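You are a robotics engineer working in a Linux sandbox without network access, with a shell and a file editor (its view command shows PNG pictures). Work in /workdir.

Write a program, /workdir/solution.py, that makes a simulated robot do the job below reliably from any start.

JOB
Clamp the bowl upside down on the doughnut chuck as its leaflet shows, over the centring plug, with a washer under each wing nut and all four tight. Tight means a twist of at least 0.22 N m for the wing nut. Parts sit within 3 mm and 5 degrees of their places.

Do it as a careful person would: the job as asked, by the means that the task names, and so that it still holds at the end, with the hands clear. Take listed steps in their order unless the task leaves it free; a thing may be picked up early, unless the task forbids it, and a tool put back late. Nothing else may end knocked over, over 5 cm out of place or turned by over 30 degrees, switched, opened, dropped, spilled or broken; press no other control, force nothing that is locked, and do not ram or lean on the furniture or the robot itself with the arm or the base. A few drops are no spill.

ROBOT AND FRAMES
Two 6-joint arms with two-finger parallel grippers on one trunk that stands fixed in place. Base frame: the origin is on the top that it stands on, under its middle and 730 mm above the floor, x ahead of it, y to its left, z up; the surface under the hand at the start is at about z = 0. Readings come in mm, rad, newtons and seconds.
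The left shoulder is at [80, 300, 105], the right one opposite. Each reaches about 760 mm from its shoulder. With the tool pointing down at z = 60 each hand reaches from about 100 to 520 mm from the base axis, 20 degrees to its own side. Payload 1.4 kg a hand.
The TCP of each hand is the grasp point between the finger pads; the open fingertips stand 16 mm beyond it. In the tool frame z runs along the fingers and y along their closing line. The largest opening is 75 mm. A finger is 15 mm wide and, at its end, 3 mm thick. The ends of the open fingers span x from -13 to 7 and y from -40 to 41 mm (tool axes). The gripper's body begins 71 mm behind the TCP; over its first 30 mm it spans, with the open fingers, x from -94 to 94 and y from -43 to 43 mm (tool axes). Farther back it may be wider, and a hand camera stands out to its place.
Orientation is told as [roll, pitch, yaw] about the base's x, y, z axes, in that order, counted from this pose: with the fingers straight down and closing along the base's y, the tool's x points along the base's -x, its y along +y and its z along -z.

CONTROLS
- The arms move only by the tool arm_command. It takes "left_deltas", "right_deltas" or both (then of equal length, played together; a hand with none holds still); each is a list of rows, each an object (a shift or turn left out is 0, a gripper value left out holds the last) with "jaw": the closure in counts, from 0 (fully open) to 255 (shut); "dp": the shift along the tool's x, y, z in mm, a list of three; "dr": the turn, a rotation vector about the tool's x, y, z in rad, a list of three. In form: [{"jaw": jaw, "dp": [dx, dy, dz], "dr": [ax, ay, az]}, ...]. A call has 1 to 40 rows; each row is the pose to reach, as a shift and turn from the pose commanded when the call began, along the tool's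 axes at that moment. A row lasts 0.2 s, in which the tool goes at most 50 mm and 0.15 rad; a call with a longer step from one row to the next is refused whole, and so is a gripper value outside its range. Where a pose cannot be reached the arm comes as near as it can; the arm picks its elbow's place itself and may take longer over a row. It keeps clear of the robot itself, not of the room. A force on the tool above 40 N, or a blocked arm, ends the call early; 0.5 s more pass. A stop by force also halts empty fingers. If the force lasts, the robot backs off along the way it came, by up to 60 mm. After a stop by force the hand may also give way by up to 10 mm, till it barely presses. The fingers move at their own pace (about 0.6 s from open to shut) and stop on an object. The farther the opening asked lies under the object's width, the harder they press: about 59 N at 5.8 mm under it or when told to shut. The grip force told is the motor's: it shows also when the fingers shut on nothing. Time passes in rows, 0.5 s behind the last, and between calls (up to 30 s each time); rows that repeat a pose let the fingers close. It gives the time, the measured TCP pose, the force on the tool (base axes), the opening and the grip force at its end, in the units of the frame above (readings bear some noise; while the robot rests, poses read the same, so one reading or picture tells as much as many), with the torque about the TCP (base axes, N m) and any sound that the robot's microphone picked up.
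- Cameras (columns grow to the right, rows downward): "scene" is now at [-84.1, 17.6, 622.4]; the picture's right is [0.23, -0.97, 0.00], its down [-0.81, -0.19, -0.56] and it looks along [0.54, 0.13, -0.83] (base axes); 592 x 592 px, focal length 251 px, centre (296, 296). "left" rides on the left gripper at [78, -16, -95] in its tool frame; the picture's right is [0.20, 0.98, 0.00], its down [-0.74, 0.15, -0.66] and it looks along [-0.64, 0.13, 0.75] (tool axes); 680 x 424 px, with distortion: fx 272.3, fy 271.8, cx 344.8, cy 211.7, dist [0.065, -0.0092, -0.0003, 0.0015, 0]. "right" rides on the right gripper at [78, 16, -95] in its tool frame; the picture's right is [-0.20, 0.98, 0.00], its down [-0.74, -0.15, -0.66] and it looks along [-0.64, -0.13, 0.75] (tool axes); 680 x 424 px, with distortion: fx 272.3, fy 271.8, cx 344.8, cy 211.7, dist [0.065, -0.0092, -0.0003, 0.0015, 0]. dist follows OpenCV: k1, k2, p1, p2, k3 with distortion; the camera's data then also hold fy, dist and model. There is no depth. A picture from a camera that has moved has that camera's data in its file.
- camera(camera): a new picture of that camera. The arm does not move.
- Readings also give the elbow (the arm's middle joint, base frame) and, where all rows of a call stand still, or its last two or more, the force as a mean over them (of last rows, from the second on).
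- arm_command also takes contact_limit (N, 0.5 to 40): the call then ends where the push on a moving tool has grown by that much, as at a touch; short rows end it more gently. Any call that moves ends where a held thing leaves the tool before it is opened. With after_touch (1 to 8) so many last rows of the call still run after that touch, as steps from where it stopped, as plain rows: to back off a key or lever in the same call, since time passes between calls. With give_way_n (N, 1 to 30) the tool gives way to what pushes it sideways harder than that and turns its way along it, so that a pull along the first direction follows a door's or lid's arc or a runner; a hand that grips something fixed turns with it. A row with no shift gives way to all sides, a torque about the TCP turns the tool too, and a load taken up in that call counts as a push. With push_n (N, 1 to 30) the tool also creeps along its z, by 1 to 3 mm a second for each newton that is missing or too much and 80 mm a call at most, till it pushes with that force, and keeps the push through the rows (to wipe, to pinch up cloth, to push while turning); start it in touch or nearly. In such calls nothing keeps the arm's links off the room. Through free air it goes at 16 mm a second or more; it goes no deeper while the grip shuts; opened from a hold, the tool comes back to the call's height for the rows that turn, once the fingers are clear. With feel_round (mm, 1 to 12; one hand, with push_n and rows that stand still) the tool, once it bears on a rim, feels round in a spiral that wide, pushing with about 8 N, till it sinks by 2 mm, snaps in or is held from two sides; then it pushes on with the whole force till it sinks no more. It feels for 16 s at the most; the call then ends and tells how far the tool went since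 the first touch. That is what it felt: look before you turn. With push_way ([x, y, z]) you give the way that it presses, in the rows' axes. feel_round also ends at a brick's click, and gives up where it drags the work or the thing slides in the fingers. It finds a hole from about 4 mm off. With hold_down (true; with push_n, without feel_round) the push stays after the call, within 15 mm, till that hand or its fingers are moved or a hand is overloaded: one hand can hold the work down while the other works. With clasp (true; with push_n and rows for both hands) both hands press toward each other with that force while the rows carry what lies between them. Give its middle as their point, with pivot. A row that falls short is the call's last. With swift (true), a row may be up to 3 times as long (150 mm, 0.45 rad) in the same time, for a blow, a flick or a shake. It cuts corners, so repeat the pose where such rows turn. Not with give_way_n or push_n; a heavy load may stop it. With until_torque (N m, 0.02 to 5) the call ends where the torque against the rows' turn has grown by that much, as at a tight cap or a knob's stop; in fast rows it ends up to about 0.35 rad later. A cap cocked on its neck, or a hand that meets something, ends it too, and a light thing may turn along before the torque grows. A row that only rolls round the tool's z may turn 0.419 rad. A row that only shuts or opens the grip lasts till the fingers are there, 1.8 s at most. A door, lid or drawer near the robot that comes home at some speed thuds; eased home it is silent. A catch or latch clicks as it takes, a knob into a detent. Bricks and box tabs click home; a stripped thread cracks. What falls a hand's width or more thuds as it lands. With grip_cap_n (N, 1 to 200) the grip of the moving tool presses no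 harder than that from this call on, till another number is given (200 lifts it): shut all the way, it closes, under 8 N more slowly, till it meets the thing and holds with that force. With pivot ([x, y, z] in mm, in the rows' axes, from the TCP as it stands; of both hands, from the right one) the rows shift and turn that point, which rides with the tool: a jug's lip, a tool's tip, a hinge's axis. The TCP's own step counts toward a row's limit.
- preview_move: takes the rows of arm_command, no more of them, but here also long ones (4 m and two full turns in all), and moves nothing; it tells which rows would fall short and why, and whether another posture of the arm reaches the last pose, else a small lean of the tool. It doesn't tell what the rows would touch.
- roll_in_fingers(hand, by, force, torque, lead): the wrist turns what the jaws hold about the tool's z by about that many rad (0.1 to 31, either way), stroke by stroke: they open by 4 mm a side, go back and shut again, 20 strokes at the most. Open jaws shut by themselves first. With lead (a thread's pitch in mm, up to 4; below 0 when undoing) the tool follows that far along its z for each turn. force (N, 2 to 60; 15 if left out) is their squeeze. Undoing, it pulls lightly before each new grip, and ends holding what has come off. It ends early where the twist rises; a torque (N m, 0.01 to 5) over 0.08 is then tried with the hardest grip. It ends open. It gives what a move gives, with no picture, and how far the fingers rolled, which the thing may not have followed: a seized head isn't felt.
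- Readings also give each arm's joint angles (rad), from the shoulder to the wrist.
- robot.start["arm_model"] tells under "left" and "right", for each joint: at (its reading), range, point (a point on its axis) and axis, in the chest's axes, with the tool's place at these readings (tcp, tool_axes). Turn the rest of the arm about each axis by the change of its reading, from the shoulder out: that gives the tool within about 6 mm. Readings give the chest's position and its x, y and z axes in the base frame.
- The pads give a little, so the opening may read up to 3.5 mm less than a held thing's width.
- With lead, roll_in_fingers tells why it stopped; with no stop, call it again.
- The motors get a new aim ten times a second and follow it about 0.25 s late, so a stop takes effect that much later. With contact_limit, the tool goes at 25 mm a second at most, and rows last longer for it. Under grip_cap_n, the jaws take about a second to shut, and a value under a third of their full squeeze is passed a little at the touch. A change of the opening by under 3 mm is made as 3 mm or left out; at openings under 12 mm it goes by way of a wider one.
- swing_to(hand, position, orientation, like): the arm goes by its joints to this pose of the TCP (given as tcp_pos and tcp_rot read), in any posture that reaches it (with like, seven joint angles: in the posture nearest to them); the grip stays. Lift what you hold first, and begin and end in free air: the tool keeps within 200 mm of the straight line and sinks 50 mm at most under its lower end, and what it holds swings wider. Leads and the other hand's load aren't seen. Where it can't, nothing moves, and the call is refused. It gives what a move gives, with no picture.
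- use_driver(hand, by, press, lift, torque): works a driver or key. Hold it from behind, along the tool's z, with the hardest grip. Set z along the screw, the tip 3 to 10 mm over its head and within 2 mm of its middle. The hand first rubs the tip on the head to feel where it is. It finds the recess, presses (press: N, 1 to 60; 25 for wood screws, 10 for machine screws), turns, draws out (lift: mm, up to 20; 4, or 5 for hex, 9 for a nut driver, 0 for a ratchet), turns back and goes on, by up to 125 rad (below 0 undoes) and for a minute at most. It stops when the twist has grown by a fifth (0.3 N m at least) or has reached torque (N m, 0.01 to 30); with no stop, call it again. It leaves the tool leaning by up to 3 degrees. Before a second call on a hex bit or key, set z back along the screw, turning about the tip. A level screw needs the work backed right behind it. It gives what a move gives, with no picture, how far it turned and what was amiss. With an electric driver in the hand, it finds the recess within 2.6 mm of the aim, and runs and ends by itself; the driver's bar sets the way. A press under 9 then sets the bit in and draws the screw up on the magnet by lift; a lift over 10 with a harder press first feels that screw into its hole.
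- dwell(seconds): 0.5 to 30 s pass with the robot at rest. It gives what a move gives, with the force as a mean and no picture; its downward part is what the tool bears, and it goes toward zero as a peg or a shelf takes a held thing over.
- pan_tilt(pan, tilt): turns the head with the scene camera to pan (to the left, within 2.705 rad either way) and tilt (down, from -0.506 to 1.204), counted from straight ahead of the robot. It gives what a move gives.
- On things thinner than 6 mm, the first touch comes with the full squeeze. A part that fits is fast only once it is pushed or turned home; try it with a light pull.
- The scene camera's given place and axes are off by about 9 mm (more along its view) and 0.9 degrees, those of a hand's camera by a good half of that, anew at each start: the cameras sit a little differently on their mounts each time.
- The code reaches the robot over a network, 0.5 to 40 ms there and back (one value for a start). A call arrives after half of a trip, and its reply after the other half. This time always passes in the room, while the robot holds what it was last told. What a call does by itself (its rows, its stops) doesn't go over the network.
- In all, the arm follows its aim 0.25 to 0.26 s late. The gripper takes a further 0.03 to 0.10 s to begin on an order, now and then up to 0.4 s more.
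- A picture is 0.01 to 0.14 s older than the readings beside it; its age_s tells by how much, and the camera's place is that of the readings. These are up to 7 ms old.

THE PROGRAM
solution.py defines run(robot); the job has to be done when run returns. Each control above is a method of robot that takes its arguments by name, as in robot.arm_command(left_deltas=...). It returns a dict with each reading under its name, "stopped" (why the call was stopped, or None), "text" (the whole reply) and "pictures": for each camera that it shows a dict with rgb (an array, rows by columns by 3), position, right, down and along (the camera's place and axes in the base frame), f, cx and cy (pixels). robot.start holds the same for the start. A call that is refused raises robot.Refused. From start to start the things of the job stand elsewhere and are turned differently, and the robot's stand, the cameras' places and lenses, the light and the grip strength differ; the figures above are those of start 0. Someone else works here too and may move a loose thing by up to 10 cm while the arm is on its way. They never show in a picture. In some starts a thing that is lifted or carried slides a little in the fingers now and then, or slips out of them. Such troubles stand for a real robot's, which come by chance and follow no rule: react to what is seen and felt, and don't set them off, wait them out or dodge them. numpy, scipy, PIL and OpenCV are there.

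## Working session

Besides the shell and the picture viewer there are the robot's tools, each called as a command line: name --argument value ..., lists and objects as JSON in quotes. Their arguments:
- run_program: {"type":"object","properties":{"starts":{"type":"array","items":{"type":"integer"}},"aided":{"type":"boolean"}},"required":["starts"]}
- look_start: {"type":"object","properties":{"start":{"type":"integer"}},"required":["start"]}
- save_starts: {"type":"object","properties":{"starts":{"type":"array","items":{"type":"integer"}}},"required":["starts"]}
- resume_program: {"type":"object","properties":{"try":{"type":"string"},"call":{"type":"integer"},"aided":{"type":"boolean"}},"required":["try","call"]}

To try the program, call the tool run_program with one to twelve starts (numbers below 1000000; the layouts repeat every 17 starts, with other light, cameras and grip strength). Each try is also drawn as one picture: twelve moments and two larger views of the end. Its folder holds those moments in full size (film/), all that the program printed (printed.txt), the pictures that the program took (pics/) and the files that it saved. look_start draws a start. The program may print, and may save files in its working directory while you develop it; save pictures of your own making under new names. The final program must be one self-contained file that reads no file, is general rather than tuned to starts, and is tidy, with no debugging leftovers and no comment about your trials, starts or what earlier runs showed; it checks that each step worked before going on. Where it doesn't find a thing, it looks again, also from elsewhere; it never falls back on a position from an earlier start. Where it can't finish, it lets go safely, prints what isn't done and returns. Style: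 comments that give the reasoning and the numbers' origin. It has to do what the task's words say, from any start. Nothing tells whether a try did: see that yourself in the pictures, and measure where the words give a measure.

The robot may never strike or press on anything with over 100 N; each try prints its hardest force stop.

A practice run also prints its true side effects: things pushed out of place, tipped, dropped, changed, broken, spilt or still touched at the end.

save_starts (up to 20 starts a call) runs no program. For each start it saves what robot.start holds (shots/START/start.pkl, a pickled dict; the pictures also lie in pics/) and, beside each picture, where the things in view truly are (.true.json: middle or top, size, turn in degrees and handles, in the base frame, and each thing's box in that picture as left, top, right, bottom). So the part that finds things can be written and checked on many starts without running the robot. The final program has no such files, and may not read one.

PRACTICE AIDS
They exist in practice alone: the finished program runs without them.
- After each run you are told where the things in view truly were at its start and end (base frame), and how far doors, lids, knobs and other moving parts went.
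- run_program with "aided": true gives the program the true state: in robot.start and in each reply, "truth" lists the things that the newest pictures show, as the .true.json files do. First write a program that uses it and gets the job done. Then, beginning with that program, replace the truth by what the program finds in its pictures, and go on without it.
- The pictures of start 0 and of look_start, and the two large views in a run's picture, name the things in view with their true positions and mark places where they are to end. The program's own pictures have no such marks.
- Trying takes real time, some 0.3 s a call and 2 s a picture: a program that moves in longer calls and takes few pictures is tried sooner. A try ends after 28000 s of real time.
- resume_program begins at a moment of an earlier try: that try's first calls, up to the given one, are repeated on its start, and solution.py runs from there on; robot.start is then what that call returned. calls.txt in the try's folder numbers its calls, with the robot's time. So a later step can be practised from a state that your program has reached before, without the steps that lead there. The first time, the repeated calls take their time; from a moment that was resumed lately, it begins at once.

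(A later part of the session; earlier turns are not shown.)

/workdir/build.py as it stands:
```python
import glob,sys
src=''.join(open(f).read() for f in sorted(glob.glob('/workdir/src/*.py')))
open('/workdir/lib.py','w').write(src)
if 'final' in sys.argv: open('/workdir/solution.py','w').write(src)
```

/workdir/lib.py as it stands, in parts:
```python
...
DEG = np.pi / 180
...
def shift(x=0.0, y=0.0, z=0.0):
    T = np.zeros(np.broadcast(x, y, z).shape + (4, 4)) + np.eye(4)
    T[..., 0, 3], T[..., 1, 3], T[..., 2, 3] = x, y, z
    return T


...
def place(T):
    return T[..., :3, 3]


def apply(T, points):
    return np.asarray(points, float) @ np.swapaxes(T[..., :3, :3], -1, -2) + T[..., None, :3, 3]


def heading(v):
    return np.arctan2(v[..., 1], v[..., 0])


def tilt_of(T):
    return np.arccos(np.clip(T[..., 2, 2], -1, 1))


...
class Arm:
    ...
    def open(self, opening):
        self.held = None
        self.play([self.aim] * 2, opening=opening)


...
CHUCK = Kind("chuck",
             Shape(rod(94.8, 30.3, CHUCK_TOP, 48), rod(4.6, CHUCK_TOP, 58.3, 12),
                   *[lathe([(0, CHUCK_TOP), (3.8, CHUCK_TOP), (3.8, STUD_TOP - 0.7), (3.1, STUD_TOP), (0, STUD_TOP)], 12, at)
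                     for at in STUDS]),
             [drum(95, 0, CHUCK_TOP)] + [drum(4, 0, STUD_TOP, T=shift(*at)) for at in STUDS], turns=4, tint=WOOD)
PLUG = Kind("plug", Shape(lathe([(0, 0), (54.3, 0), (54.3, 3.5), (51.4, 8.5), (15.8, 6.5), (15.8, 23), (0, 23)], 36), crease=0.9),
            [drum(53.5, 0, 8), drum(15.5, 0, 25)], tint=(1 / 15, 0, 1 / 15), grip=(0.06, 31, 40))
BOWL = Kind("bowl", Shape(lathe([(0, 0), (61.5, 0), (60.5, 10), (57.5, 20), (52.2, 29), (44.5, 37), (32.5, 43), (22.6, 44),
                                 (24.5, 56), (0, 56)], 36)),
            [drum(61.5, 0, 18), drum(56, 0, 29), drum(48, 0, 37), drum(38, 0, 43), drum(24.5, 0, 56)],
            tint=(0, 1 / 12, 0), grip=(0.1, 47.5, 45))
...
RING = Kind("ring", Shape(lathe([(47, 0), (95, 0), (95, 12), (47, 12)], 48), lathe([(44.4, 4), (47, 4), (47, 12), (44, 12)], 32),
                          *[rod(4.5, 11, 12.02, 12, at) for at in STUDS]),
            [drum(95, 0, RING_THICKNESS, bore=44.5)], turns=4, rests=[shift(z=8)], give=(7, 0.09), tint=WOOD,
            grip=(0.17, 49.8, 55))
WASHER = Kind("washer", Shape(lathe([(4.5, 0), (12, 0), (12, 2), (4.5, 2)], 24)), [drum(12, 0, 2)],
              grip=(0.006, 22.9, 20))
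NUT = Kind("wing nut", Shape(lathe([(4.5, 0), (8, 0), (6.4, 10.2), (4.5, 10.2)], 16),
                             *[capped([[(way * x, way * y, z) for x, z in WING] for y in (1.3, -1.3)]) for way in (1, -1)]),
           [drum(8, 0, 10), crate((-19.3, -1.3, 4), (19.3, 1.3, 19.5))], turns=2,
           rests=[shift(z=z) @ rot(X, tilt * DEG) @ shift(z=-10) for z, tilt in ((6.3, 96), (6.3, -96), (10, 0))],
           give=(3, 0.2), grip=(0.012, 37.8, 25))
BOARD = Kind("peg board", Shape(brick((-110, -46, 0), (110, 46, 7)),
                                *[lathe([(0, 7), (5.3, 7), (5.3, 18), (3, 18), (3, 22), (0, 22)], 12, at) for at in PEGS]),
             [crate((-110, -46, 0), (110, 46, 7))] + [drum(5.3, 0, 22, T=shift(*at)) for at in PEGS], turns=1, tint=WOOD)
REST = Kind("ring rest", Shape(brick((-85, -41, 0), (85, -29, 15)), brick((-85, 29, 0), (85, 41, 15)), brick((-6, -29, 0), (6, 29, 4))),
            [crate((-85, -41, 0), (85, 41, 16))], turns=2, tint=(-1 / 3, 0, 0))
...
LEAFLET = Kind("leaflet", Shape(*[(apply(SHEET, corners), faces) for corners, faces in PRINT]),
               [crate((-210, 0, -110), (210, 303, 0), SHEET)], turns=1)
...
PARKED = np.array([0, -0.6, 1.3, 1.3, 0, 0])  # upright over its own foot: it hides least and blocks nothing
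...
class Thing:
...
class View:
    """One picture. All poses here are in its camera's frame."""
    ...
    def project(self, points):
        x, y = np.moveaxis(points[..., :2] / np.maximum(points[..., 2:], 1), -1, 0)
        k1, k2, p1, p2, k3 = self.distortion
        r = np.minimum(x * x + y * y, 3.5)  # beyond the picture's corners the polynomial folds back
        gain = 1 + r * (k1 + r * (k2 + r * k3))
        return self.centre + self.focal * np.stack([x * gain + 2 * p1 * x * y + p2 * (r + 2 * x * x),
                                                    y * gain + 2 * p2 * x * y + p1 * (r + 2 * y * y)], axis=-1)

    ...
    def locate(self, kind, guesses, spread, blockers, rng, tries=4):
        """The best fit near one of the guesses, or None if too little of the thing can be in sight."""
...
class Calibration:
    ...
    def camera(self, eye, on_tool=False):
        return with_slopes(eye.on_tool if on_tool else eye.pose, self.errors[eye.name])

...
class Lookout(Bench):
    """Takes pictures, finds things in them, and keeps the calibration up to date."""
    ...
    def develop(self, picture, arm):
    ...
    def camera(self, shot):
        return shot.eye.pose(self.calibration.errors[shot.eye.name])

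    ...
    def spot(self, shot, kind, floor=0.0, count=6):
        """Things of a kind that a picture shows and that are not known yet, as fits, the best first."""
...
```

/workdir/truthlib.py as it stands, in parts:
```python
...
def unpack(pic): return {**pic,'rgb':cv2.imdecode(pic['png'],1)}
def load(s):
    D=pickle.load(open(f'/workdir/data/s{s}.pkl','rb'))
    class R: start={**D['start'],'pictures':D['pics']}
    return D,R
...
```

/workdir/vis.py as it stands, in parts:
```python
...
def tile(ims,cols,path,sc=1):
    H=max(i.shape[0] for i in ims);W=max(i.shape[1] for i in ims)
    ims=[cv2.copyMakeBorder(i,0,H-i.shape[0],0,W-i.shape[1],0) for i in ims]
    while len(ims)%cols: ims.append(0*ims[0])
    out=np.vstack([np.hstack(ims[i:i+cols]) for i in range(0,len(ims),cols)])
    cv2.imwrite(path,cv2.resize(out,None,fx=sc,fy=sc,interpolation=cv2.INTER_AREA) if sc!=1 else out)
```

```bash
cd /workdir && cat src/h_calib.py src/i_look.py cal.py t13.py truthlib.py vis.py solution.py
```

```text
# ---------------------------------------------------------------- calibration

HEAD_SPREAD = np.r_[5, 5, 13, np.full(3, 0.01)]  # the scene camera sits about 9 mm and 0.9 degrees off


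def turned(T):
    """Takes steps from the axes of T to those it is given in."""
    return np.kron(np.eye(2), T[:3, :3])


def camera_pose(picture):
    T = shift(*picture["position"])
    T[:3, :3] = Rotation.from_matrix(np.c_[picture["right"], picture["down"], picture["along"]]).as_matrix()
    return T


class Site:
    """The pose of a thing for as long as nothing moves it, and what was expected of it."""

    def __init__(self, pose, spread):
        self.pose, self.guess, self.spread = pose, pose, np.array(spread, float)


class Eye:
    """Where a camera was for one picture, as a function of the errors that are being fitted."""

    def __init__(self, picture, arm=None):
        self.told, self.name = camera_pose(picture), arm.side if arm else "scene"
        if arm:
            self.q, self.slack, self.mount = arm.q, arm.slack, arm.mount

    def on_tool(self, errors):
        return self.mount @ nudge(errors[..., MOUNT])

    def pose(self, errors):
        if self.name == "scene":
            return self.told @ nudge(errors)
        return true_tool(self.name, errors, self.q, self.slack) @ self.on_tool(errors)


def with_slopes(function, errors):
    """A pose that depends on the errors, and its steps per error along its own axes."""
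    poses = function(errors + 1e-5 * np.eye(len(errors) + 1, len(errors), -1))
    return poses[0], step_of(inv(poses[0]) @ poses[1:]).T / 1e-5


class Calibration:
    """Fits the errors of both arms and of all cameras, and the places of things, to all sightings.

    The hands truly lie centimetres from where they are read, but always by the same rule, so a
    thing seen from many postures tells that rule. A sighting's site is None for the fingers.
    """

    def __init__(self, arms):
        self.errors = {"left": arms["left"].errors, "right": arms["right"].errors, "scene": np.zeros(6)}
        n = len(ARM_GUESS)
        self.spans = {"left": slice(0, n), "right": slice(n, 2 * n), "scene": slice(2 * n, 2 * n + 6)}
        self.sightings = []
        self.spread = np.diag(np.r_[ARM_SPREAD, ARM_SPREAD, HEAD_SPREAD] ** 2)

    def add_site(self, pose, spread):
        site = Site(pose, spread)
        self.spans[site] = slice(len(self.spread), len(self.spread) + 6)
        self.spread = block_diag(self.spread, np.diag(site.spread ** 2))
        return site

    def camera(self, eye, on_tool=False):
        return with_slopes(eye.on_tool if on_tool else eye.pose, self.errors[eye.name])

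    def relative(self, eye, camera, pose, site):
        """A pose in the camera's frame, and its steps per unknown."""
        T, slopes = inv(camera[0]) @ pose, camera[1]
        J = np.zeros((6, len(self.spread)))
        J[:, self.spans[eye.name]] = -slopes
        J[:3, self.spans[eye.name]] += np.cross(place(T), slopes[3:].T).T
        if site is not None:
            J[:, self.spans[site]] = turned(camera[0]).T
        return T, J

    @staticmethod
    def floor(eye, kind, T):
        """What no fit explains: play in the arm, and edges that blur by a quarter of a pixel."""
        sight, blur = place(T), 0.25 / 270 * np.linalg.norm(place(T)) / kind.shape.radius
        play = 1.5 if eye.name == "scene" else 0.2 + 0.0007 * np.linalg.norm(sight)
        return block_diag(play ** 2 * np.eye(3) + blur ** 2 * np.outer(sight, sight), (0.002 + 1.5 * blur) ** 2 * np.eye(3))

    def expect(self, eye, kind, pose, site=None, on_tool=False):
        """Where a thing should show in a picture, with the covariance."""
        T, J = self.relative(eye, self.camera(eye, on_tool), pose, site)
        return T, J @ self.spread @ J.T + self.floor(eye, kind, T)

    def add(self, eye, kind, site, fit):
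        whiten = np.linalg.inv(np.linalg.cholesky(np.eye(6) + fit.slope @ self.floor(eye, kind, fit.pose) @ fit.slope.T))
        self.sightings.append((eye, site, fit.pose, whiten @ fit.slope, whiten @ fit.miss))

    def adjust(self, rounds=2):
        sites = [key for key in self.spans if isinstance(key, Site)]
        prior = np.concatenate([ARM_SPREAD, ARM_SPREAD, HEAD_SPREAD] + [site.spread for site in sites]) ** -2.0
        for count in range(rounds):
            pull = np.concatenate([ARM_GUESS - self.errors["left"], ARM_GUESS - self.errors["right"], -self.errors["scene"]]
                                  + [gap(site.pose, site.guess) for site in sites])
            camera = functools.lru_cache(None)(self.camera)
            slopes, misses = [], []
            for eye, site, seen, slope, miss in self.sightings:
                T, J = self.relative(eye, camera(eye, site is None), site.pose if site else np.eye(4), site)
                slopes.append(slope @ J)
                misses.append(miss - slope @ gap(seen, T))
            J, misses, step = np.vstack(slopes), np.concatenate(misses), None
            for _ in range(4):
                # A sighting that the others contradict loses its say.
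                w = 1.0 if step is None else np.repeat(1 / (1 + ((misses - J @ step).reshape(-1, 6) ** 2).sum(1) / 16), 6)
                normal = J.T * w @ J + np.diag(prior)
                step = np.linalg.solve(normal, J.T * w @ misses + prior * pull)
            for name, errors in self.errors.items():
                errors += step[self.spans[name]]
            for site in sites:
                site.pose = moved(site.pose, step[self.spans[site]])
        self.spread = np.linalg.inv(normal)
        self.residuals = np.linalg.norm((misses - J @ step).reshape(-1, 6), axis=1)


# ---------------------------------------------------------------- looking for things

Shot = collections.namedtuple("Shot", "eye view robot")  # robot: its own parts that are in the way
LIMBS = [(link, Shape(brick(low, high))) for link, low, high in ARM_BOXES]
MAST = Shape(rod(55, 0, 75, 12), rod(30, 75, 450, 8))


class Lookout(Bench):
    """Takes pictures, finds things in them, and keeps the calibration up to date."""

    def __init__(self, robot):
        super().__init__(robot)
        self.robot = robot
        self.calibration = Calibration(self.arms)

    def shoot(self, arm=None):
        name = arm.side if arm else "scene"
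        return self.develop(self.robot.camera(camera=name)["pictures"][name], arm)

    def develop(self, picture, arm):
        shot = Shot(Eye(picture, arm), View.of(picture), [])
        if arm:
            self.sight_fingers(shot, arm)
            shot.robot.append((hand_shape(arm.width), inv(shot.eye.on_tool(arm.errors))))
        back = inv(self.camera(shot))
        shot.robot.append((MAST, back))
        for other in self.arms.values():
            if other is not arm:
                shot.robot.extend((shape, back @ other.links(other.q)[link]) for link, shape in LIMBS)
        return shot

    def sight_fingers(self, shot, arm):
        """The fingers in the picture tell how the camera sits on the hand. A few sightings are enough."""
        count = sum(site is None and eye.name == arm.side for eye, site, *_ in self.calibration.sightings)
        if arm.held is None and count < 8:
            kind = fingers(arm.width)
            guess, spread = self.calibration.expect(shot.eye, kind, np.eye(4), on_tool=True)
            fit = shot.view.locate(kind, [guess], spread, [(Shape(PALM), guess)], self.rng)
            if fit and fit.support > 0.5:
                self.calibration.add(shot.eye, kind, None, fit)
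                self.calibration.adjust()

    def camera(self, shot):
        return shot.eye.pose(self.calibration.errors[shot.eye.name])

    def blockers(self, shot, but=None):
        back = inv(self.camera(shot))
        return shot.robot + [(thing.kind.shape, back @ thing.pose) for thing in self.things if thing is not but]

    def tinted(self, shot, kind, T):
        """Does the surface differ from the bench around it as this kind's does?"""
        a, b, c = apply(T, kind.shape.triangles[kind.shape.facing(place(inv(T)))]).swapaxes(0, 1)
        area = np.linalg.norm(np.cross(b - a, c - a), axis=1)
        inside = self.rng.choice((a + b + c) / 3, 60, p=area / area.sum())
        around = apply(T, 1.35 * kind.shape.radius * rot(Z, np.arange(40))[:, :3, X])
        colours = []
        for points in (inside, around):
            columns, rows = shot.view.project(points[shot.view.shows(points)]).astype(int).T
            colours.append(np.median(shot.view.lab[rows, columns], axis=0))
        return (colours[0] - colours[1]) @ kind.tint > 1

    def scan(self, shot, kind, floor=0.0, count=6):
        """Likely poses of a kind on a level surface, from matching its plan with the picture as seen from above."""
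        camera, view = self.camera(shot), shot.view
        scale = 1.2 * (camera[Z, 3] - floor) / view.focal[0]
        x, y = np.meshgrid(*[np.arange(-230, 231) * scale + at for at in place(camera)[:2] + 130 * scale * camera[:2, Z]])
        height = floor + {CHUCK: CHUCK_TOP, BOWL: 5}.get(kind, kind.rests[0][Z, 3] + kind.shape.middle[Z] * (kind is not NUT))
        points = apply(inv(camera), np.dstack([x, y, np.full(x.shape, height)]))
        above = View(cv2.remap(view.lab, view.project(points).astype(np.float32), None, cv2.INTER_LINEAR), (1, 1), (0, 0))
        above.grain = view.grain
        coarse = points[1::3, 1::3]
        free = view.shows(coarse)
        for shape, at in self.blockers(shot):
            free[free] = ~shape.hides(place(inv(at)), apply(inv(at), coarse[free]))
        above.tensor[..., 1:] *= cv2.resize(cv2.erode(free.astype(np.uint8), None), x.shape)[..., None]
        poses = [T @ rest for rest in kind.rests for T in kind.headings(max(0.07, 2.5 * scale / kind.shape.radius))]
        scores = []
        for T in poses:
            points, along, weights = kind.shape.outline(apply(inv(T), [(10, 10, 1e4)])[0], 70)
            normals = np.cross(along @ T[:3, :3].T, UP)[:, :2]
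            scores.append(above.match(230 + apply(T, points)[:, :2] / scale, normals, weights, np.array([230, 230])))
        which, score = np.argmax(scores, axis=0), np.max(scores, axis=0)
        for _ in range(count):
            _, best, _, (column, row) = cv2.minMaxLoc(score)
            cv2.circle(score, (column, row), int(0.7 * kind.shape.radius / scale), 0, -1)
            yield shift(x[row, column], y[row, column], floor) @ poses[which[row, column]]

    def scan_for_leaflet(self, shot, count=6):
        """It has no plan to speak of, so its face is tried all over the bench, in strides of 90 mm."""
        back, view, options = inv(self.camera(shot)), shot.view, []
        for x, y, yaw in itertools.product(range(200, 1000, 90), range(-720, 721, 90), np.arange(-180, 60, 6) * DEG):
            T = back @ shift(x, y) @ rot(Z, yaw)
            if place(inv(T @ SHEET))[Z] > 150 and view.shows(apply(T, [LEAFLET.shape.middle]))[0]:
                _, pixels, normals, weights, shown = view.trace(LEAFLET.shape, T, [], 80)
                _, score, _, at = cv2.minMaxLoc(view.match(pixels, normals, weights, np.array([14, 14])))
                middle = apply(T, [LEAFLET.shape.middle])
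                slide = view.motion(middle, place(T))[0, :, :3] @ back[:3, :2]
                options.append((score * shown, shift(*np.linalg.solve(slide, np.subtract(at, 14))) @ inv(back) @ T))
        return [pose for _, pose in sorted(options, key=lambda o: -o[0])[:count]]

    def spot(self, shot, kind, floor=0.0, count=6):
        """Things of a kind that a picture shows and that are not known yet, as fits, the best first."""
        back, blockers, fits = inv(self.camera(shot)), self.blockers(shot), []
        spread = turned(back) @ np.diag(kind.spread(15 if kind is LEAFLET else 4, 0.08) ** 2) @ turned(back).T
        for pose in self.scan_for_leaflet(shot) if kind is LEAFLET else self.scan(shot, kind, floor, count):
            guesses = back @ pose @ (kind.headings(0.2) if kind is CHUCK else [np.eye(4)])
            fit = shot.view.locate(kind, guesses, spread + Calibration.floor(shot.eye, kind, guesses[0]), blockers, self.rng, 2)
            if fit and fit.shown > 0.4 and (kind.tint is None or self.tinted(shot, kind, fit.pose)):
                fits.append(fit)
        return sorted(fits, key=lambda fit: -fit.support * min(1, 0.4 + fit.shown))
import sys,time; from vis import *
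lib_fingers=fingers
def calibrate(s,fingers=True,show=False,verbose=False,kinds=None):
    D,R=load(s); arms={k:Arm(R,k) for k in SHOULDER}; cal=Calibration(arms); rng=np.random.default_rng(0)
    things=[Thing(CHUCK,shift(*layouts.CH[s%17]))]+tthings(D['truth'])
    for t in things:
        t.truth=t.pose
        sp=[15,15,.3,.004,.004,.15 if t.kind.turns else 1e-3]
        if t.kind is RING: sp=[15,15,8,.1,.1,.2]
        if t.kind is NUT: sp=[6,6,3,.1,.1,.1]
        if t.kind is WASHER: sp=[6,6,.5,.02,.02,.001]
        t.site=cal.add_site(t.pose,sp)
    ims=[];rec=[];order=kinds or [CHUCK,BOWL,PLUG,RING,BOARD,NUT,WASHER]
    for i,l in enumerate(D['log']):
        pic=unpack(l['pic']); arm=arms.get(l['cam'])
        if arm: arm.q,arm.slack,arm.width=l['q'],l['slack'],l['width']
        eye=Eye(pic,arm); v=View.of(pic); im=bgr(pic,2) if show else None; msg=[]
        if arm and fingers:
            k=lib_fingers(arm.width); T,S=cal.expect(eye,k,np.eye(4),on_tool=True); pb=[(Shape(PALM),T)]; f=v.locate(k,[T],S,pb,rng,2)
            msg.append(f'fingers {f.support:.2f}')
            if f.support>.35: cal.add(eye,k,None,f); cal.adjust(1); rec.append((i,'fingers',f,None))
            if show: draw(im,v,k,f.pose,pb,sc=2)
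        for t in sorted([t for t in things if t.kind in order],key=lambda t:order.index(t.kind)):
            if not arm and t.kind in (NUT,WASHER): continue
            T,S=cal.expect(eye,t.kind,t.site.pose,t.site)
            d=np.linalg.norm(place(T))
            if not v.shows(apply(T,[t.kind.shape.middle]))[0] or (arm and d>(650 if t.kind.shape.radius>30 else 300)): continue
            C=inv(eye.pose(cal.errors[eye.name]))
            bl=[(u.kind.shape,C@u.site.pose) for u in things if u is not t and u.kind.shape.radius>30]
            if arm: bl.append((hand_shape(arm.width),inv(eye.on_tool(arm.errors))))
            first=t.kind is CHUCK and not any(x[1] is t.site for x in cal.sightings)
            if not first and v.trace(t.kind.shape,T,bl,60)[4]<.55: continue
            f=v.locate(t.kind,[T@rot(Z,a*DEG) for a in range(0,90,15)] if first else [T],S,bl,rng)
            if f is None: continue
            ok=f.support>.45 and f.shown>.55
            msg.append(f'{t.kind.name} {f.support:.2f}'+('' if ok else '!'))
            if ok:
                if first: t.site.pose=t.site.guess=shift(*layouts.CH[s%17])@rot(Z,heading((inv(C)@f.pose)[:3,0]))
                cal.add(eye,t.kind,t.site,f); cal.adjust(); rec.append((i,t.kind.name,f,things.index(t)))
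            if show: draw(im,v,t.kind,f.pose,bl,(0,255,0) if ok else (0,0,255),2)
        if verbose: print(i,l['cam'],*msg,sep=' | ')
        if show: ims.append(im[::-1,::-1] if arm else im)
    cal.adjust(3)
    return D,arms,cal,things,rec,ims
if __name__=='__main__':
    t0=time.time(); D,arms,cal,things,rec,ims=calibrate(int(sys.argv[1]),show=True,verbose=True); print(time.time()-t0)
    for k,e in cal.errors.items(): print(k,e*1e3 if 0 else np.r_[e[:6]/DEG,e[6:11]*1e3,e[11:17],e[17:]/DEG] if k!='scene' else e)
    print(cal.residuals)
    for t in things: print(t.kind.name,gap(t.truth,t.site.pose)*[1,1,1,57,57,57])
    pickle.dump(ims,open('/tmp/ims.pkl','wb')); tile([ims[i] for i in (4,7,9,16)],2,'view/c.png',.62)
import sys,time; from vis import *
from multiprocessing import Pool
cv2.setNumThreads(1)
def one(s):
    D,R=load(s); L=Lookout(R); o=pickle.load(open(f'data/cal{s}.pkl','rb')); out=[]
    shots=[L.develop(unpack(D['pics']['scene']),None)]
    for a in L.arms.values(): a.q=PARKED
    shots+=[L.develop(unpack(l['pic']),None) for l in D['log'][:2]]
    for kind in (LEAFLET,RING,CHUCK,BOARD,BOWL,PLUG,REST):
        t0=time.time(); T=[p for n,p,t in o['things'] if n==kind.name]; c=[]
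        for i,sh in enumerate(shots):
            for f in L.spot(sh,kind,count=4):
                P=L.camera(sh)@f.pose; c.append((f.support*min(1,.4+f.shown),np.linalg.norm(place(P)-place(T[0])) if T else -1,i,P))
        c.sort(key=lambda x:-x[0]); good=[x for x in c if x[1]<30]; bad=[x for x in c if x[1]>=30]
        out.append(f"{kind.name[:5]} {len({x[2] for x in good})}:{good[0][0] if good else 0:.2f}/{bad[0][0] if bad else 0:.2f} d{good[0][1] if good else -1:.0f} {time.time()-t0:.0f}s")
        if c: L.things.append(Thing(kind,c[0][3]))
    print(s,*out,sep=' | ',flush=True)
Pool(2).map(one,[int(a) for a in sys.argv[1:]] or range(17,34),1)
from lib import *
import layouts,pickle
KINDS={'centring plug':(PLUG,12.5),'turned bowl':(BOWL,28),'plywood clamp ring':(RING,6),'steel washer':(WASHER,1),'wing nut':(NUT,10),'long peg board':(BOARD,11),'chuck leaflet':(LEAFLET,133),'ring rest':(REST,8)}
def tpose(t):
    k,h=KINDS[t['name']]
    return shift(*t['centre'])@rot(Z,t['yaw']*DEG)@rot(X,(t['tilt'] if k is NUT else 0)*DEG)@shift(0,0,-h)
def tthings(T): return [Thing(KINDS[t['name']][0],tpose(t)) for t in T if t['name'] in KINDS]
def pack(pic): return {**{k:v for k,v in pic.items() if k!='rgb'},'png':cv2.imencode('.png',pic['rgb'])[1]}
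def unpack(pic): return {**pic,'rgb':cv2.imdecode(pic['png'],1)}
def load(s):
    D=pickle.load(open(f'/workdir/data/s{s}.pkl','rb'))
    class R: start={**D['start'],'pictures':D['pics']}
    return D,R
np.set_printoptions(precision=2,suppress=True,linewidth=170)
from truthlib import *
def draw(im,view,kind,pose,blockers=(),col=(0,255,0),sc=1,n=500):
    _,px,_,w,_=view.trace(kind.shape,pose,blockers,n)
    for (u,v),k in zip(px,w): cv2.circle(im,(int((u+.5)*sc*16-8),int((v+.5)*sc*16-8)),10,col if k>.7 else (255,200,0) if k>.4 else (255,0,255),-1,cv2.LINE_AA,4)
def bgr(pic,sc=1): return cv2.resize(np.ascontiguousarray(pic['rgb'][:,:,::-1]),None,fx=sc,fy=sc,interpolation=cv2.INTER_CUBIC)
def tile(ims,cols,path,sc=1):
    H=max(i.shape[0] for i in ims);W=max(i.shape[1] for i in ims)
    ims=[cv2.copyMakeBorder(i,0,H-i.shape[0],0,W-i.shape[1],0) for i in ims]
    while len(ims)%cols: ims.append(0*ims[0])
    out=np.vstack([np.hstack(ims[i:i+cols]) for i in range(0,len(ims),cols)])
    cv2.imwrite(path,cv2.resize(out,None,fx=sc,fy=sc,interpolation=cv2.INTER_AREA) if sc!=1 else out)
import sys,os; sys.path.insert(0,'/workdir')
from truthlib import *
def run(robot):
    start=int(os.getcwd().split('start')[-1]); b=Bench(robot); log=[]
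    def shot(cam,tag=''):
        r=robot.camera(camera=cam); a=b.arms.get(cam)
        log.append(dict(cam=cam,tag=tag,pic=pack(r['pictures'][cam]),truth=r['truth'],slack=a and a.slack,width=a and a.width,q=a and a.q)); return r['truth']
    for a in b.arms.values(): a.follow([np.r_[a.q[0],PARKED[1:]],PARKED])
    T=list(layouts.things(start%17))
    for pan in (0.45,-0.45):
        robot.pan_tilt(pan=pan,tilt=0.95)
        for t in shot('scene'):
            if not any(u['name']==t['name'] and np.linalg.norm(np.subtract(u['centre'],t['centre']))<8 for u in T): T.append(t)
    b.things=tthings(T)+[Thing(CHUCK,shift(*layouts.CH[start%17])@rot(Z,a)) for a in (0,np.pi/4)]
    lf=b.all_of(LEAFLET)[0]; b.walls=[obstacle(shift(*place(lf.pose))@rot(Z,np.round(heading(lf.pose[:3,0])/(np.pi/4))*np.pi/4),(-2000,110,0),(2000,400,1500))]
    try:
        for side,a in b.arms.items():
            d=lambda t:np.linalg.norm((place(t.pose)-place(SHOULDER[side]))[:2]); done=[]
            big=sorted([t for t in b.things[:-1] if t.kind in (CHUCK,PLUG,BOWL,RING,BOARD)],key=d)[:3]
            mine=[t for t in b.all_of(NUT) if d(t)<=np.linalg.norm((place(t.pose)-place(SHOULDER[b.other(a).side]))[:2])]
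            for i,t in enumerate([big[k] for k in (0,0,1,1,2,0,1)]+mine):
                for far in (1,1.4,2):
                    Q=b.viewpoints(a,apply(t.pose,[t.kind.shape.middle])[0],np.multiply((190,230) if t.kind is NUT else (230,320),far),50)
                    if len(Q)>5: break
                else: continue
                q=Q[np.argmax(np.linalg.norm(Q[:,None]-np.array(done),axis=2).min(1))] if done and t.kind is not NUT else Q[np.argmin(np.abs(Q[:,4:]).sum(1))]
                b.travel(a,q,opening=30 if i==1 else 75 if i<7 else 54,margin=50); done.append(q); shot(side,t.kind.name)
    finally: pickle.dump(dict(start={k:v for k,v in robot.start.items() if k!='pictures'},pics={c:pack(p) for c,p in robot.start['pictures'].items()},log=log,truth=T),open(f'/workdir/data/s{start}.pkl','wb'))
```

View /workdir/start0/pics/000_scene.png

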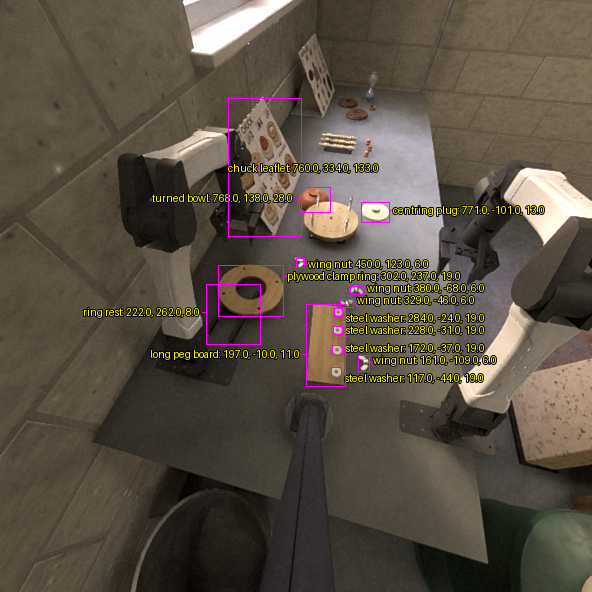

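```bash
cd /workdir && cat layouts.py && cat exp.py | head -80 && python3 -c "
from truthlib import *
for s in range(17,34):
    o=pickle.load(open(f'data/cal{s}.pkl','rb'))
    out=[]
    for n,p,t in o['things']:
        if n=='washer': continue
        out.append(f'{n[:4]}({p[0,3]:.0f},{p[1,3]:.0f}'+(f',{heading(p[:3,0])/DEG:.0f}' if n in('leaflet','chuck','peg board','ring') else '')+(f',t{tilt_of(p)/DEG:.0f}' if n in ('wing nut','ring') else '')+')')
    print(s%17,*out)
"
```

```text
import json,glob,numpy as np,cv2
CH={0:(632,59),1:(303,-287),2:(281,-181),3:(355,-135),4:(306,-401),5:(198,-388),6:(340,-131),7:(360,-146),8:(364,-128),9:(348,-131),10:(370,-127),11:(297,-363),12:(336,-126),13:(477,-284),14:(300,-378),15:(610,48),16:(300,-382)}
def things(s):
    T=[]
    for f in sorted(glob.glob(f'/workdir/shots/{s}/pics/*.true.json')):
        for t in json.load(open(f))['things']:
            if not any(u['name']==t['name'] and u['centre']==t['centre'] for u in T): T.append(t)
    return T
if __name__=='__main__':
    ims=[];k=0.235
    for s in range(17):
        im=np.full((270,370,3),255,np.uint8);P=lambda x,y:(int(170-y*k),int(240-x*k))
        for b in (300,-300):
            cv2.circle(im,P(60,b),int(50*k),(0,0,0),-1);cv2.circle(im,P(60,b),int(410*k),(220,220,220),1);cv2.circle(im,P(60,b),int(640*k),(220,220,220),1)
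        cv2.circle(im,P(0,0),int(50*k),(0,0,0),1);cv2.circle(im,P(*CH[s]),int(95*k),(0,0,255),2)
        for t in things(s):
            x,y,z=t['centre'];n=t['name'];a=np.radians(t['yaw']);R=np.array([[np.cos(a),-np.sin(a)],[np.sin(a),np.cos(a)]])
            col={'centring plug':(0,180,180),'turned bowl':(0,100,255),'plywood clamp ring':(0,130,0),'steel washer':(255,0,0),'wing nut':(255,0,255)}.get(n,(120,120,120))
            if n in('centring plug','turned bowl','plywood clamp ring','steel washer'): cv2.circle(im,P(x,y),int(t['size'][0]/2*k),col,1)
            else:
                sz=t['size'][:2] if 'spindle' not in n else (18,177)
                cv2.polylines(im,[np.array([P(*(R@np.array([i*sz[0],j*sz[1]])/2+[x,y])) for i,j in((1,1),(1,-1),(-1,-1),(-1,1))])],True,col,1)
                if n=='wing nut': cv2.putText(im,str(t['tilt']) if t['tilt']!=96 else '',P(x,y-20),0,0.3,col,1)
        cv2.putText(im,str(s),(3,14),0,0.5,(0,0,0),1);cv2.rectangle(im,(0,0),(369,269),(0,0,0),1);ims.append(im)
    ims+=[ims[0]*0+255]*3
    cv2.imwrite('view/layouts.png',np.vstack([np.hstack(ims[i:i+4]) for i in range(0,20,4)]))
# experiment harness on start 3 (truth + stored calibration)
from lib import *
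import pickle,types,layouts
np.set_printoptions(precision=2,suppress=True,linewidth=170)
CAL=pickle.load(open('/workdir/cal3.pkl','rb'))
def extra(r): return [l for l in r['text'].split('\n') if not l.startswith(('left_','right_','chest','head','time_s','stops so')) and 'joints allow' not in l]
class Rec:
    def __init__(s,robot): s._r=robot;s.start=robot.start;s.n=0;s.last=robot.start;s.Refused=robot.Refused
    def __getattr__(s,name):
        if name.startswith('_'): raise AttributeError
        def f(**k):
            r=getattr(s._r,name)(**k);s.n+=1
            if 'left_tcp_pos' in r: s.last=r
            if name!='camera' and extra(r): print('  >',s.n,extra(r))
            return r
        return f
def block(T,a,b): return obstacle(T,a,b)
def post(T,r,a,b): return obstacle(T,(-r,-r,a),(r,r,b),0)
CH=shift(355.1,-135.5,46.7)
STUDS=[CH@rot(Z,np.pi/4+k*np.pi/2)@shift(80,0,55.3)@rot(Z,-np.pi/4-k*np.pi/2) for k in range(4)]
def P(T): return f'{place(T)} {np.degrees(Rotation.from_matrix((T@rot(Y,np.pi))[:3,:3]).as_euler("xyz"))}'
class Exp:
    def __init__(s,robot,resume=None):
        s.rb=Rec(robot);s.L,s.R=Arm(s.rb,'left'),Arm(s.rb,'right');s.rng=np.random.default_rng(0);s.marks={}
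        for a in (s.L,s.R):
            x=CAL[a.side];a.errors=np.r_[x[:4],-x[4:6],x[12:16],x[16],-x[17:20],x[6:12]]
        s.obs={'chuck':[post(CH,95,-47,0)]+[post(S,4,-56,0) for S in STUDS],'table':[block(shift(),(-500,-1500,-50),(1500,1500,0))],
          'mast':[post(shift(),55,0,700)],'leaf':[block(shift(608,-266),(-97,-210,0),(97,210,265))],'wall':[block(shift(),(720,-1500,0),(900,1500,900))],
          'bowl':[post(shift(306,-425),62,0,56)],'plug':[post(shift(198,-36),54,0,25)],'board':[block(shift(331,235),(-50,-115,0),(50,115,25))],'ring':[post(shift(603,261),95,0,36)]}
        if resume:
            m=pickle.load(open(f'/workdir/runs/{resume[0]}/marks.pkl','rb'));s.marks={k:v for k,v in m.items() if k<=resume[1]};s.rb.n=resume[1]
            for a,st in zip((s.L,s.R),m[resume[1]][:2]): a.__dict__.update(st)
            s.obs=m[resume[1]][2]
    def mark(s,tag=''):
        s.marks[s.rb.n]=[{k:v for k,v in a.__dict__.items() if k!='robot'} for a in (s.L,s.R)]+[dict(s.obs)];print('MARK',s.rb.n,tag);pickle.dump(s.marks,open('marks.pkl','wb'))
    def travel(s,a,T,opening=None,load=None,skip=(),pace=1):
        obs=sum([v for k,v in s.obs.items() if k not in skip],[]);w=max(a.width,opening or 0)
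        def clear(q):
            c,r=arm_balls(a.side,a.true_joints(q),w,load);return (distance_to(obs,c)-r).min(-1)
        g=a.posture(T);assert room_left(g)>0.01,('reach',g)
        m=min(20,clear(g)-1,clear(a.q)-1);assert m>0,('clear',clear(g),clear(a.q))
        way=connect(a.q,g,lambda q:clear(q)>m,s.rng);a.follow(way[1:],opening=opening,pace=pace)
    def st(s,a,tag='',pt=(0,0,0)): print(s.rb.n,tag,P(a.pose),'ex',a.exerted(pt),'w',a.width,a.squeeze)
    def see(s,name,cam,near=None,rad=60):
        r=s.rb.camera(camera=cam)
        T=[(t['centre'],t['yaw'],t['tilt']) for t in r.get('truth',[]) if name in t['name'] and (near is None or np.hypot(*(np.array(t['centre'])-near)[:2])<rad)]
        print('   ',s.rb.n,name,T);return T
def at(x,y,z,yaw,lean=0,side=0): return shift(x,y,z)@pointing(yaw*DEG,lean*DEG,side*DEG)
def mass(m): return types.SimpleNamespace(kind=types.SimpleNamespace(mass=m))
def up(h): return shift(0,0,h)
def nutpose(t): return shift(*t[0])@rot(Z,t[1]*DEG)@rot(X,t[2]*DEG)@shift(0,0,-10)
def ngrasp(phi,flip=0,back=10): return shift(0,0,15)@pointing(np.pi/2+flip*np.pi,phi*DEG)@shift(0,0,-back)
0 chuc(635,54,90) plug(771,-101) bowl(768,137) ring(303,238,-10,t8) wing(391,-67,t98) wing(455,113,t97) wing(320,-50,t96) wing(164,-119,t95) ring(222,262) peg (198,-10,7) leaf(760,334,0)
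1 chuc(305,-286,-0) plug(123,-472) bowl(340,-513) ring(501,145,-91,t9) wing(131,119,t97) wing(272,-10,t96) wing(507,-30,t96) wing(375,-139,t96) ring(493,198) peg (258,200,-116) leaf(584,-410,-90)
2 chuc(305,-185,90) plug(151,-44) bowl(344,-410) ring(568,271,-116,t6) wing(404,129,t96) wing(454,87,t96) wing(280,400,t96) wing(145,228,t98) ring(472,287) leaf(569,-319,-91) peg (278,228,-68)
3 chuc(355,-136,-0) plug(198,-36) bowl(306,-425) ring(604,262,-151,t7) wing(213,167,t96) wing(503,71,t97) wing(348,339,t114) wing(394,245,t0) peg (332,235,-95) leaf(608,-266,-91) ring(584,328)
4 chuc(305,-386,-0) plug(139,-488) bowl(162,-640) ring(480,-164,-104,t0) wing(256,221,t94) wing(225,-80,t96) wing(195,-243,t96) wing(307,-274,t97) ring(405,100) leaf(495,-531,-102) peg (151,77,-76)
5 chuc(205,-385,-0) plug(2,-549) bowl(242,-631) ring(374,-144,162,t0) wing(115,228,t95) wing(76,-73,t95) wing(158,-98,t96) wing(148,-225,t96) ring(305,100) leaf(470,-564,-92) peg (115,70,-90)
6 chuc(355,-136,90) plug(168,-109) bowl(377,-305) ring(525,439,57,t7) wing(411,123,t95) wing(282,345,t115) wing(361,130,t95) wing(497,97,t97) ring(444,407) peg (254,281,-91) leaf(625,-275,-89)
7 chuc(356,-136,-0) plug(134,-144) bowl(440,-318) ring(575,376,-31,t7) wing(162,255,t96) wing(520,86,t97) wing(309,474,t96) wing(208,112,t95) peg (288,287,-86) ring(507,323) leaf(634,-260,-90)
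8 chuc(355,-136,-0) plug(176,-193) bowl(343,-394) ring(613,361,117,t7) wing(148,297,t95) wing(421,163,t96) wing(170,346,t96) wing(353,159,t96) peg (261,351,-91) leaf(634,-260,-90) ring(553,298)
9 chuc(355,-135,-0) plug(196,-159) bowl(384,-306) ring(515,316,-172,t9) wing(171,217,t93) wing(546,131,t96) wing(315,-2,t96) ring(480,271) peg (292,209,-107) leaf(611,-212,-95) wing(222,445,t96)
10 chuc(355,-135,0) plug(153,-89) bowl(312,-408) ring(561,320,178,t6) wing(240,466,t95) wing(274,457,t96) wing(179,232,t96) wing(528,126,t95) leaf(575,-366,-79) peg (284,305,-97)
11 chuc(305,-386,90) plug(109,-577) bowl(366,-607) ring(483,234,156,t7) wing(166,-131,t96) wing(227,-175,t97) wing(210,-99,t95) wing(446,-116,t96) ring(468,129) leaf(584,-510,-90) peg (164,104,-58)
12 chuc(355,-135,0) plug(256,-330) bowl(418,-280) ring(506,214,-126,t0) wing(168,144,t96) wing(330,307,t124) wing(157,29,t95) ring(484,243) peg (297,339,-86) leaf(621,-247,-89) wing(178,377,t95)
13 chuc(487,-272,45) plug(389,-525) bowl(740,-470) ring(401,86,-57,t0) wing(312,-37,t96) wing(175,12,t97) wing(464,-117,t96) wing(282,-105,t96) ring(238,201) peg (134,-161,-21) leaf(773,-160,-45)
14 chuc(304,-386,-0) plug(133,-449) bowl(315,-624) ring(303,-195,39,t0) wing(309,-22,t96) wing(297,248,t95) wing(314,162,t96) wing(489,66,t96) ring(405,100) leaf(577,-514,-91) peg (185,96,-96)
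15 chuc(635,55,0) plug(603,-106) bowl(795,123) ring(413,339,2,t6) wing(325,-55,t95) wing(256,-139,t95) wing(396,-38,t95) wing(119,72,t95) ring(278,259) peg (185,-27,-2) leaf(760,334,0)
16 chuc(304,-385,-0) plug(93,-453) bowl(350,-609) ring(594,-107,54,t0) wing(308,-108,t96) wing(99,-162,t95) wing(204,-190,t96) wing(334,-251,t96) leaf(566,-519,-91) ring(565,91) peg (170,43,-129)
```

```bash
cd /workdir && cat calall.py && cat > t14.py <<'EOF'
# nut scan in the calibration views
import sys,time; from vis import *
from multiprocessing import Pool
cv2.setNumThreads(1)
def one(s):
    D,R=load(s); L=Lookout(R); o=pickle.load(open(f'data/cal{s}.pkl','rb')); out=[]
    for k in o['errors']: L.calibration.errors[k][:]=o['errors'][k]
    K={k.name:k for k in (CHUCK,PLUG,BOWL,RING,BOARD,LEAFLET,REST,WASHER,NUT)}
    L.things=[Thing(K[n],p) for n,p,t in o['things'] if n!='wing nut']; N=[p for n,p,t in o['things'] if n=='wing nut']
    L.sight_fingers=lambda *a:None; best=np.zeros((len(N),3)); bad=[]; t0=time.time()
    for i,l in enumerate(D['log']):
        for a in L.arms.values(): a.q=PARKED
        arm=L.arms.get(l['cam'])
        if arm: arm.q,arm.slack,arm.width=l['q'],l['slack'],l['width']
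        sh=L.develop(unpack(l['pic']),arm); col=0 if not arm else 2 if l['tag']=='wing nut' else 1
        for f in L.spot(sh,NUT,count=6):
            P=L.camera(sh)@f.pose; d=[np.linalg.norm(place(P@shift(z=10))-place(n@shift(z=10))) for n in N]; k=np.argmin(d)
            if d[k]<15: best[k,col]=max(best[k,col],f.support)
            else: bad.append((round(f.support,2),i,col,int(np.linalg.norm(place(f.pose))),*np.round(place(P)[:2]).astype(int).tolist()))
    print(s,f'{time.time()-t0:.0f}s',*np.round(best,2),[tuple(map(float,b)) for b in sorted(bad)[::-1][:3]],flush=True)
Pool(2).map(one,[int(a) for a in sys.argv[1:]] or range(17,34),1)
EOF
export OMP_NUM_THREADS=1 OPENBLAS_NUM_THREADS=1; python3 build.py; timeout 570 python3 t14.py
```

```text
from cal import *
from multiprocessing import Pool
cv2.setNumThreads(1)
FING='fing' in sys.argv
def one(s):
    D,arms,cal,things,rec,_=calibrate(s,fingers=FING)
    cams=[]
    for l in D['log']:
        arm=arms.get(l['cam'])
        if arm: arm.q,arm.slack=l['q'],l['slack']
        e=Eye(l['pic'],arm); cams.append((e.pose(cal.errors[e.name]),arm and e.on_tool(arm.errors)))
    out=dict(errors=cal.errors,sig=np.sqrt(np.diag(cal.spread))[:52],cams=cams,things=[(t.kind.name,t.site.pose,t.truth) for t in things],rec=[(i,n,tuple(f),k) for i,n,f,k in rec],res=cal.residuals,mount={k:a.mount for k,a in arms.items()})
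    pickle.dump(out,open(f'data/cal{s}.pkl','wb')); return out
if __name__=='__main__':
    O=Pool(2).map(one,range(17,34))
    sc=np.r_[np.full(11,1e3),np.ones(3),np.full(3,1e3),np.ones(3),np.full(3,1e3)]
    for k in ('left','right'):
        E=np.array([o['errors'][k] for o in O])*sc; print(k,'mean',E.mean(0)); print('   std',E.std(0)); print('   sig',np.mean([o['sig'][:23] if k=='left' else o['sig'][23:46] for o in O],0)*sc)
    E=np.array([o['errors']['scene'] for o in O])*[1,1,1,57,57,57]; print('scene',E.mean(0),E.std(0))
    for n in sorted({r[1] for o in O for r in o['rec']}):
        res=[x for o in O for r,x in zip(o['rec'],o['res']) if r[1]==n]; sup=[r[2][1] for o in O for r in o['rec'] if r[1]==n]
        print(n,len(res),'res',np.percentile(res,[50,90,100]),'support',np.percentile(sup,[10,50,90]))
18 28s [0.   0.22 0.74] [0.   0.59 0.16] [0.24 0.   0.19] [0.14 0.   0.  ] [(0.33, 4.0, 1.0, 329.0, 497.0, 142.0), (0.3, 8.0, 2.0, 293.0, 272.0, 288.0), (0.28, 1.0, 0.0, 656.0, -191.0, 146.0)]
17 30s [0.28 0.47 0.59] [0.15 0.54 0.61] [0.37 0.36 0.41] [0.42 0.59 0.5 ] [(0.3, 14.0, 1.0, 625.0, 648.0, 244.0), (0.27, 14.0, 1.0, 606.0, 617.0, 245.0), (0.24, 0.0, 0.0, 638.0, -158.0, 178.0)]
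20 29s [0.   0.45 0.72] [0.   0.07 0.22] [0.  0.2 0. ] [0.   0.25 0.25] [(0.31, 1.0, 0.0, 653.0, -139.0, 112.0), (0.3, 2.0, 1.0, 340.0, 359.0, 124.0), (0.29, 17.0, 1.0, 454.0, 285.0, 144.0)]
19 31s [0.   0.52 0.52] [0.   0.21 0.34] [0.   0.   0.67] [0.  0.  0.7] [(0.43, 1.0, 0.0, 1132.0, 396.0, -871.0), (0.38, 1.0, 0.0, 1065.0, 321.0, -821.0), (0.36, 8.0, 1.0, 251.0, 268.0, 148.0)]
21 25s [0.   0.   0.57] [0.   0.7  0.62] [0.   0.   0.77] [0.   0.57 0.64] [(0.33, 0.0, 0.0, 801.0, 410.0, 98.0), (0.29, 18.0, 2.0, 231.0, 308.0, -286.0), (0.27, 10.0, 1.0, 206.0, 88.0, -630.0)]
22 26s [0.   0.   0.66] [0.17 0.   0.7 ] [0. 0. 0.] [0.26 0.   0.72] [(0.26, 0.0, 0.0, 842.0, 300.0, 443.0), (0.25, 2.0, 1.0, 339.0, 153.0, -34.0), (0.25, 0.0, 0.0, 834.0, 303.0, 423.0)]
24 28s [0.   0.61 0.  ] [0.  0.4 0.5] [0.17 0.19 0.17] [0.   0.62 0.67] [(0.31, 11.0, 2.0, 199.0, 318.0, 380.0), (0.3, 15.0, 1.0, 521.0, 525.0, -318.0), (0.27, 3.0, 1.0, 265.0, 261.0, 250.0)]
23 31s [0.   0.   0.58] [0.   0.27 0.  ] [0.24 0.2  0.6 ] [0.1  0.4  0.47] [(0.3, 2.0, 1.0, 241.0, 215.0, 265.0), (0.29, 2.0, 1.0, 256.0, 217.0, 357.0), (0.28, 2.0, 1.0, 250.0, 214.0, 207.0)]
25 25s [0.36 0.5  0.7 ] [0.18 0.59 0.65] [0.   0.65 0.75] [0.25 0.   0.67] [(0.33, 1.0, 0.0, 644.0, -144.0, 113.0), (0.29, 1.0, 0.0, 647.0, -168.0, 126.0), (0.25, 14.0, 1.0, 466.0, 436.0, -718.0)]
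26 30s [0.22 0.25 0.7 ] [0.   0.17 0.19] [0.32 0.5  0.41] [0.   0.49 0.56] [(0.4, 7.0, 1.0, 246.0, 295.0, 93.0), (0.32, 2.0, 1.0, 297.0, 293.0, 94.0), (0.28, 13.0, 1.0, 263.0, 250.0, -128.0)]
27 28s [0.   0.   0.71] [0.   0.   0.62] [0.   0.   0.73] [0.   0.   0.54] [(0.34, 6.0, 1.0, 296.0, 311.0, 191.0), (0.33, 12.0, 2.0, 208.0, 521.0, 216.0), (0.32, 2.0, 1.0, 335.0, 405.0, 357.0)]
28 25s [0.   0.   0.71] [0.   0.   0.72] [0.   0.25 0.57] [0.16 0.45 0.17] [(0.29, 0.0, 0.0, 831.0, 476.0, 125.0), (0.28, 1.0, 0.0, 900.0, 338.0, 475.0), (0.26, 16.0, 2.0, 233.0, 181.0, 4.0)]
29 28s [0.   0.   0.79] [0.   0.53 0.33] [0.   0.47 0.53] [0.   0.   0.56] [(0.31, 1.0, 0.0, 638.0, -161.0, 116.0), (0.28, 13.0, 1.0, 244.0, 262.0, -277.0), (0.27, 0.0, 0.0, 998.0, 320.0, 697.0)]
30 26s [0.   0.7  0.63] [0.   0.   0.63] [0.16 0.   0.55] [0.   0.56 0.72] [(0.31, 0.0, 0.0, 721.0, 248.0, 206.0), (0.28, 6.0, 1.0, 238.0, 310.0, 144.0), (0.27, 6.0, 1.0, 274.0, 248.0, 112.0)]
31 29s [0.25 0.19 0.18] [0.14 0.48 0.6 ] [0.   0.57 0.62] [0.   0.23 0.14] [(0.28, 11.0, 1.0, 246.0, 85.0, -409.0), (0.25, 1.0, 0.0, 871.0, 366.0, 396.0), (0.24, 4.0, 1.0, 264.0, 144.0, -4.0)]
32 30s [0.13 0.21 0.58] [0.   0.23 0.59] [0.   0.48 0.68] [0.   0.72 0.  ] [(0.29, 18.0, 2.0, 221.0, 257.0, -71.0), (0.29, 1.0, 0.0, 614.0, -105.0, 72.0), (0.29, 0.0, 0.0, 621.0, -158.0, 179.0)]
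33 24s [0.   0.21 0.66] [0.25 0.54 0.65] [0.   0.33 0.73] [0.   0.6  0.59] [(0.3, 11.0, 1.0, 400.0, 476.0, -649.0), (0.25, 11.0, 1.0, 393.0, 460.0, -654.0), (0.24, 13.0, 1.0, 402.0, 23.0, -349.0)]
```

```bash
cd /workdir && cat > t15.py <<'EOF'
# crops of nuts in close views with the calibrated pose
import sys,time; from vis import *
ims=[]
for s in map(int,sys.argv[1:]):
    D,R=load(s); o=pickle.load(open(f'data/cal{s}.pkl','rb')); N=[p for n,p,t in o['things'] if n=='wing nut']
    for n in N:
        c=[]
        for i,l in enumerate(D['log']):
            if l['tag']!='wing nut': continue
            T=inv(o['cams'][i][0])@n; c.append((abs(np.linalg.norm(place(T))-210)+100*np.hypot(T[0,3],T[1,3]+40)/T[2,3]+(1e3 if T[2,3]<0 else 0),i,T))
        _,i,T=min(c,key=lambda c:c[0]); pic=unpack(D['log'][i]['pic']); v=View.of(pic); u,w=v.project(apply(T,[[0,0,10]]))[0].astype(int)
        im=cv2.copyMakeBorder(bgr(pic),60,60,60,60,0)[w+15:w+105,u+15:u+105]
        im=cv2.resize(im,None,fx=2.7,fy=2.7,interpolation=cv2.INTER_CUBIC); f=v.locate(NUT,[T],np.diag([1,1,1,.05,.05,.05])**2,[],np.random.default_rng(0))
        cv2.putText(im,f'{s} {f.support if f else 0:.2f} g{v.grain:.1f}',(3,14),0,.5,(0,255,0),1); ims.append(im)
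tile(ims,6,'view/c.png')
EOF
python3 t15.py 18 20 24 26 31 28
```

```text
Traceback (most recent call last):
  File "/workdir/t15.py", line 13, in <module>
    im=cv2.resize(im,None,fx=2.7,fy=2.7,interpolation=cv2.INTER_CUBIC); f=v.locate(NUT,[T],np.diag([1,1,1,.05,.05,.05])**2,[],np.random.default_rng(0))
cv2.error: OpenCV(4.12.0) /io/opencv/modules/imgproc/src/resize.cpp:4208: error: (-215:Assertion failed) !ssize.empty() in function 'resize'
```

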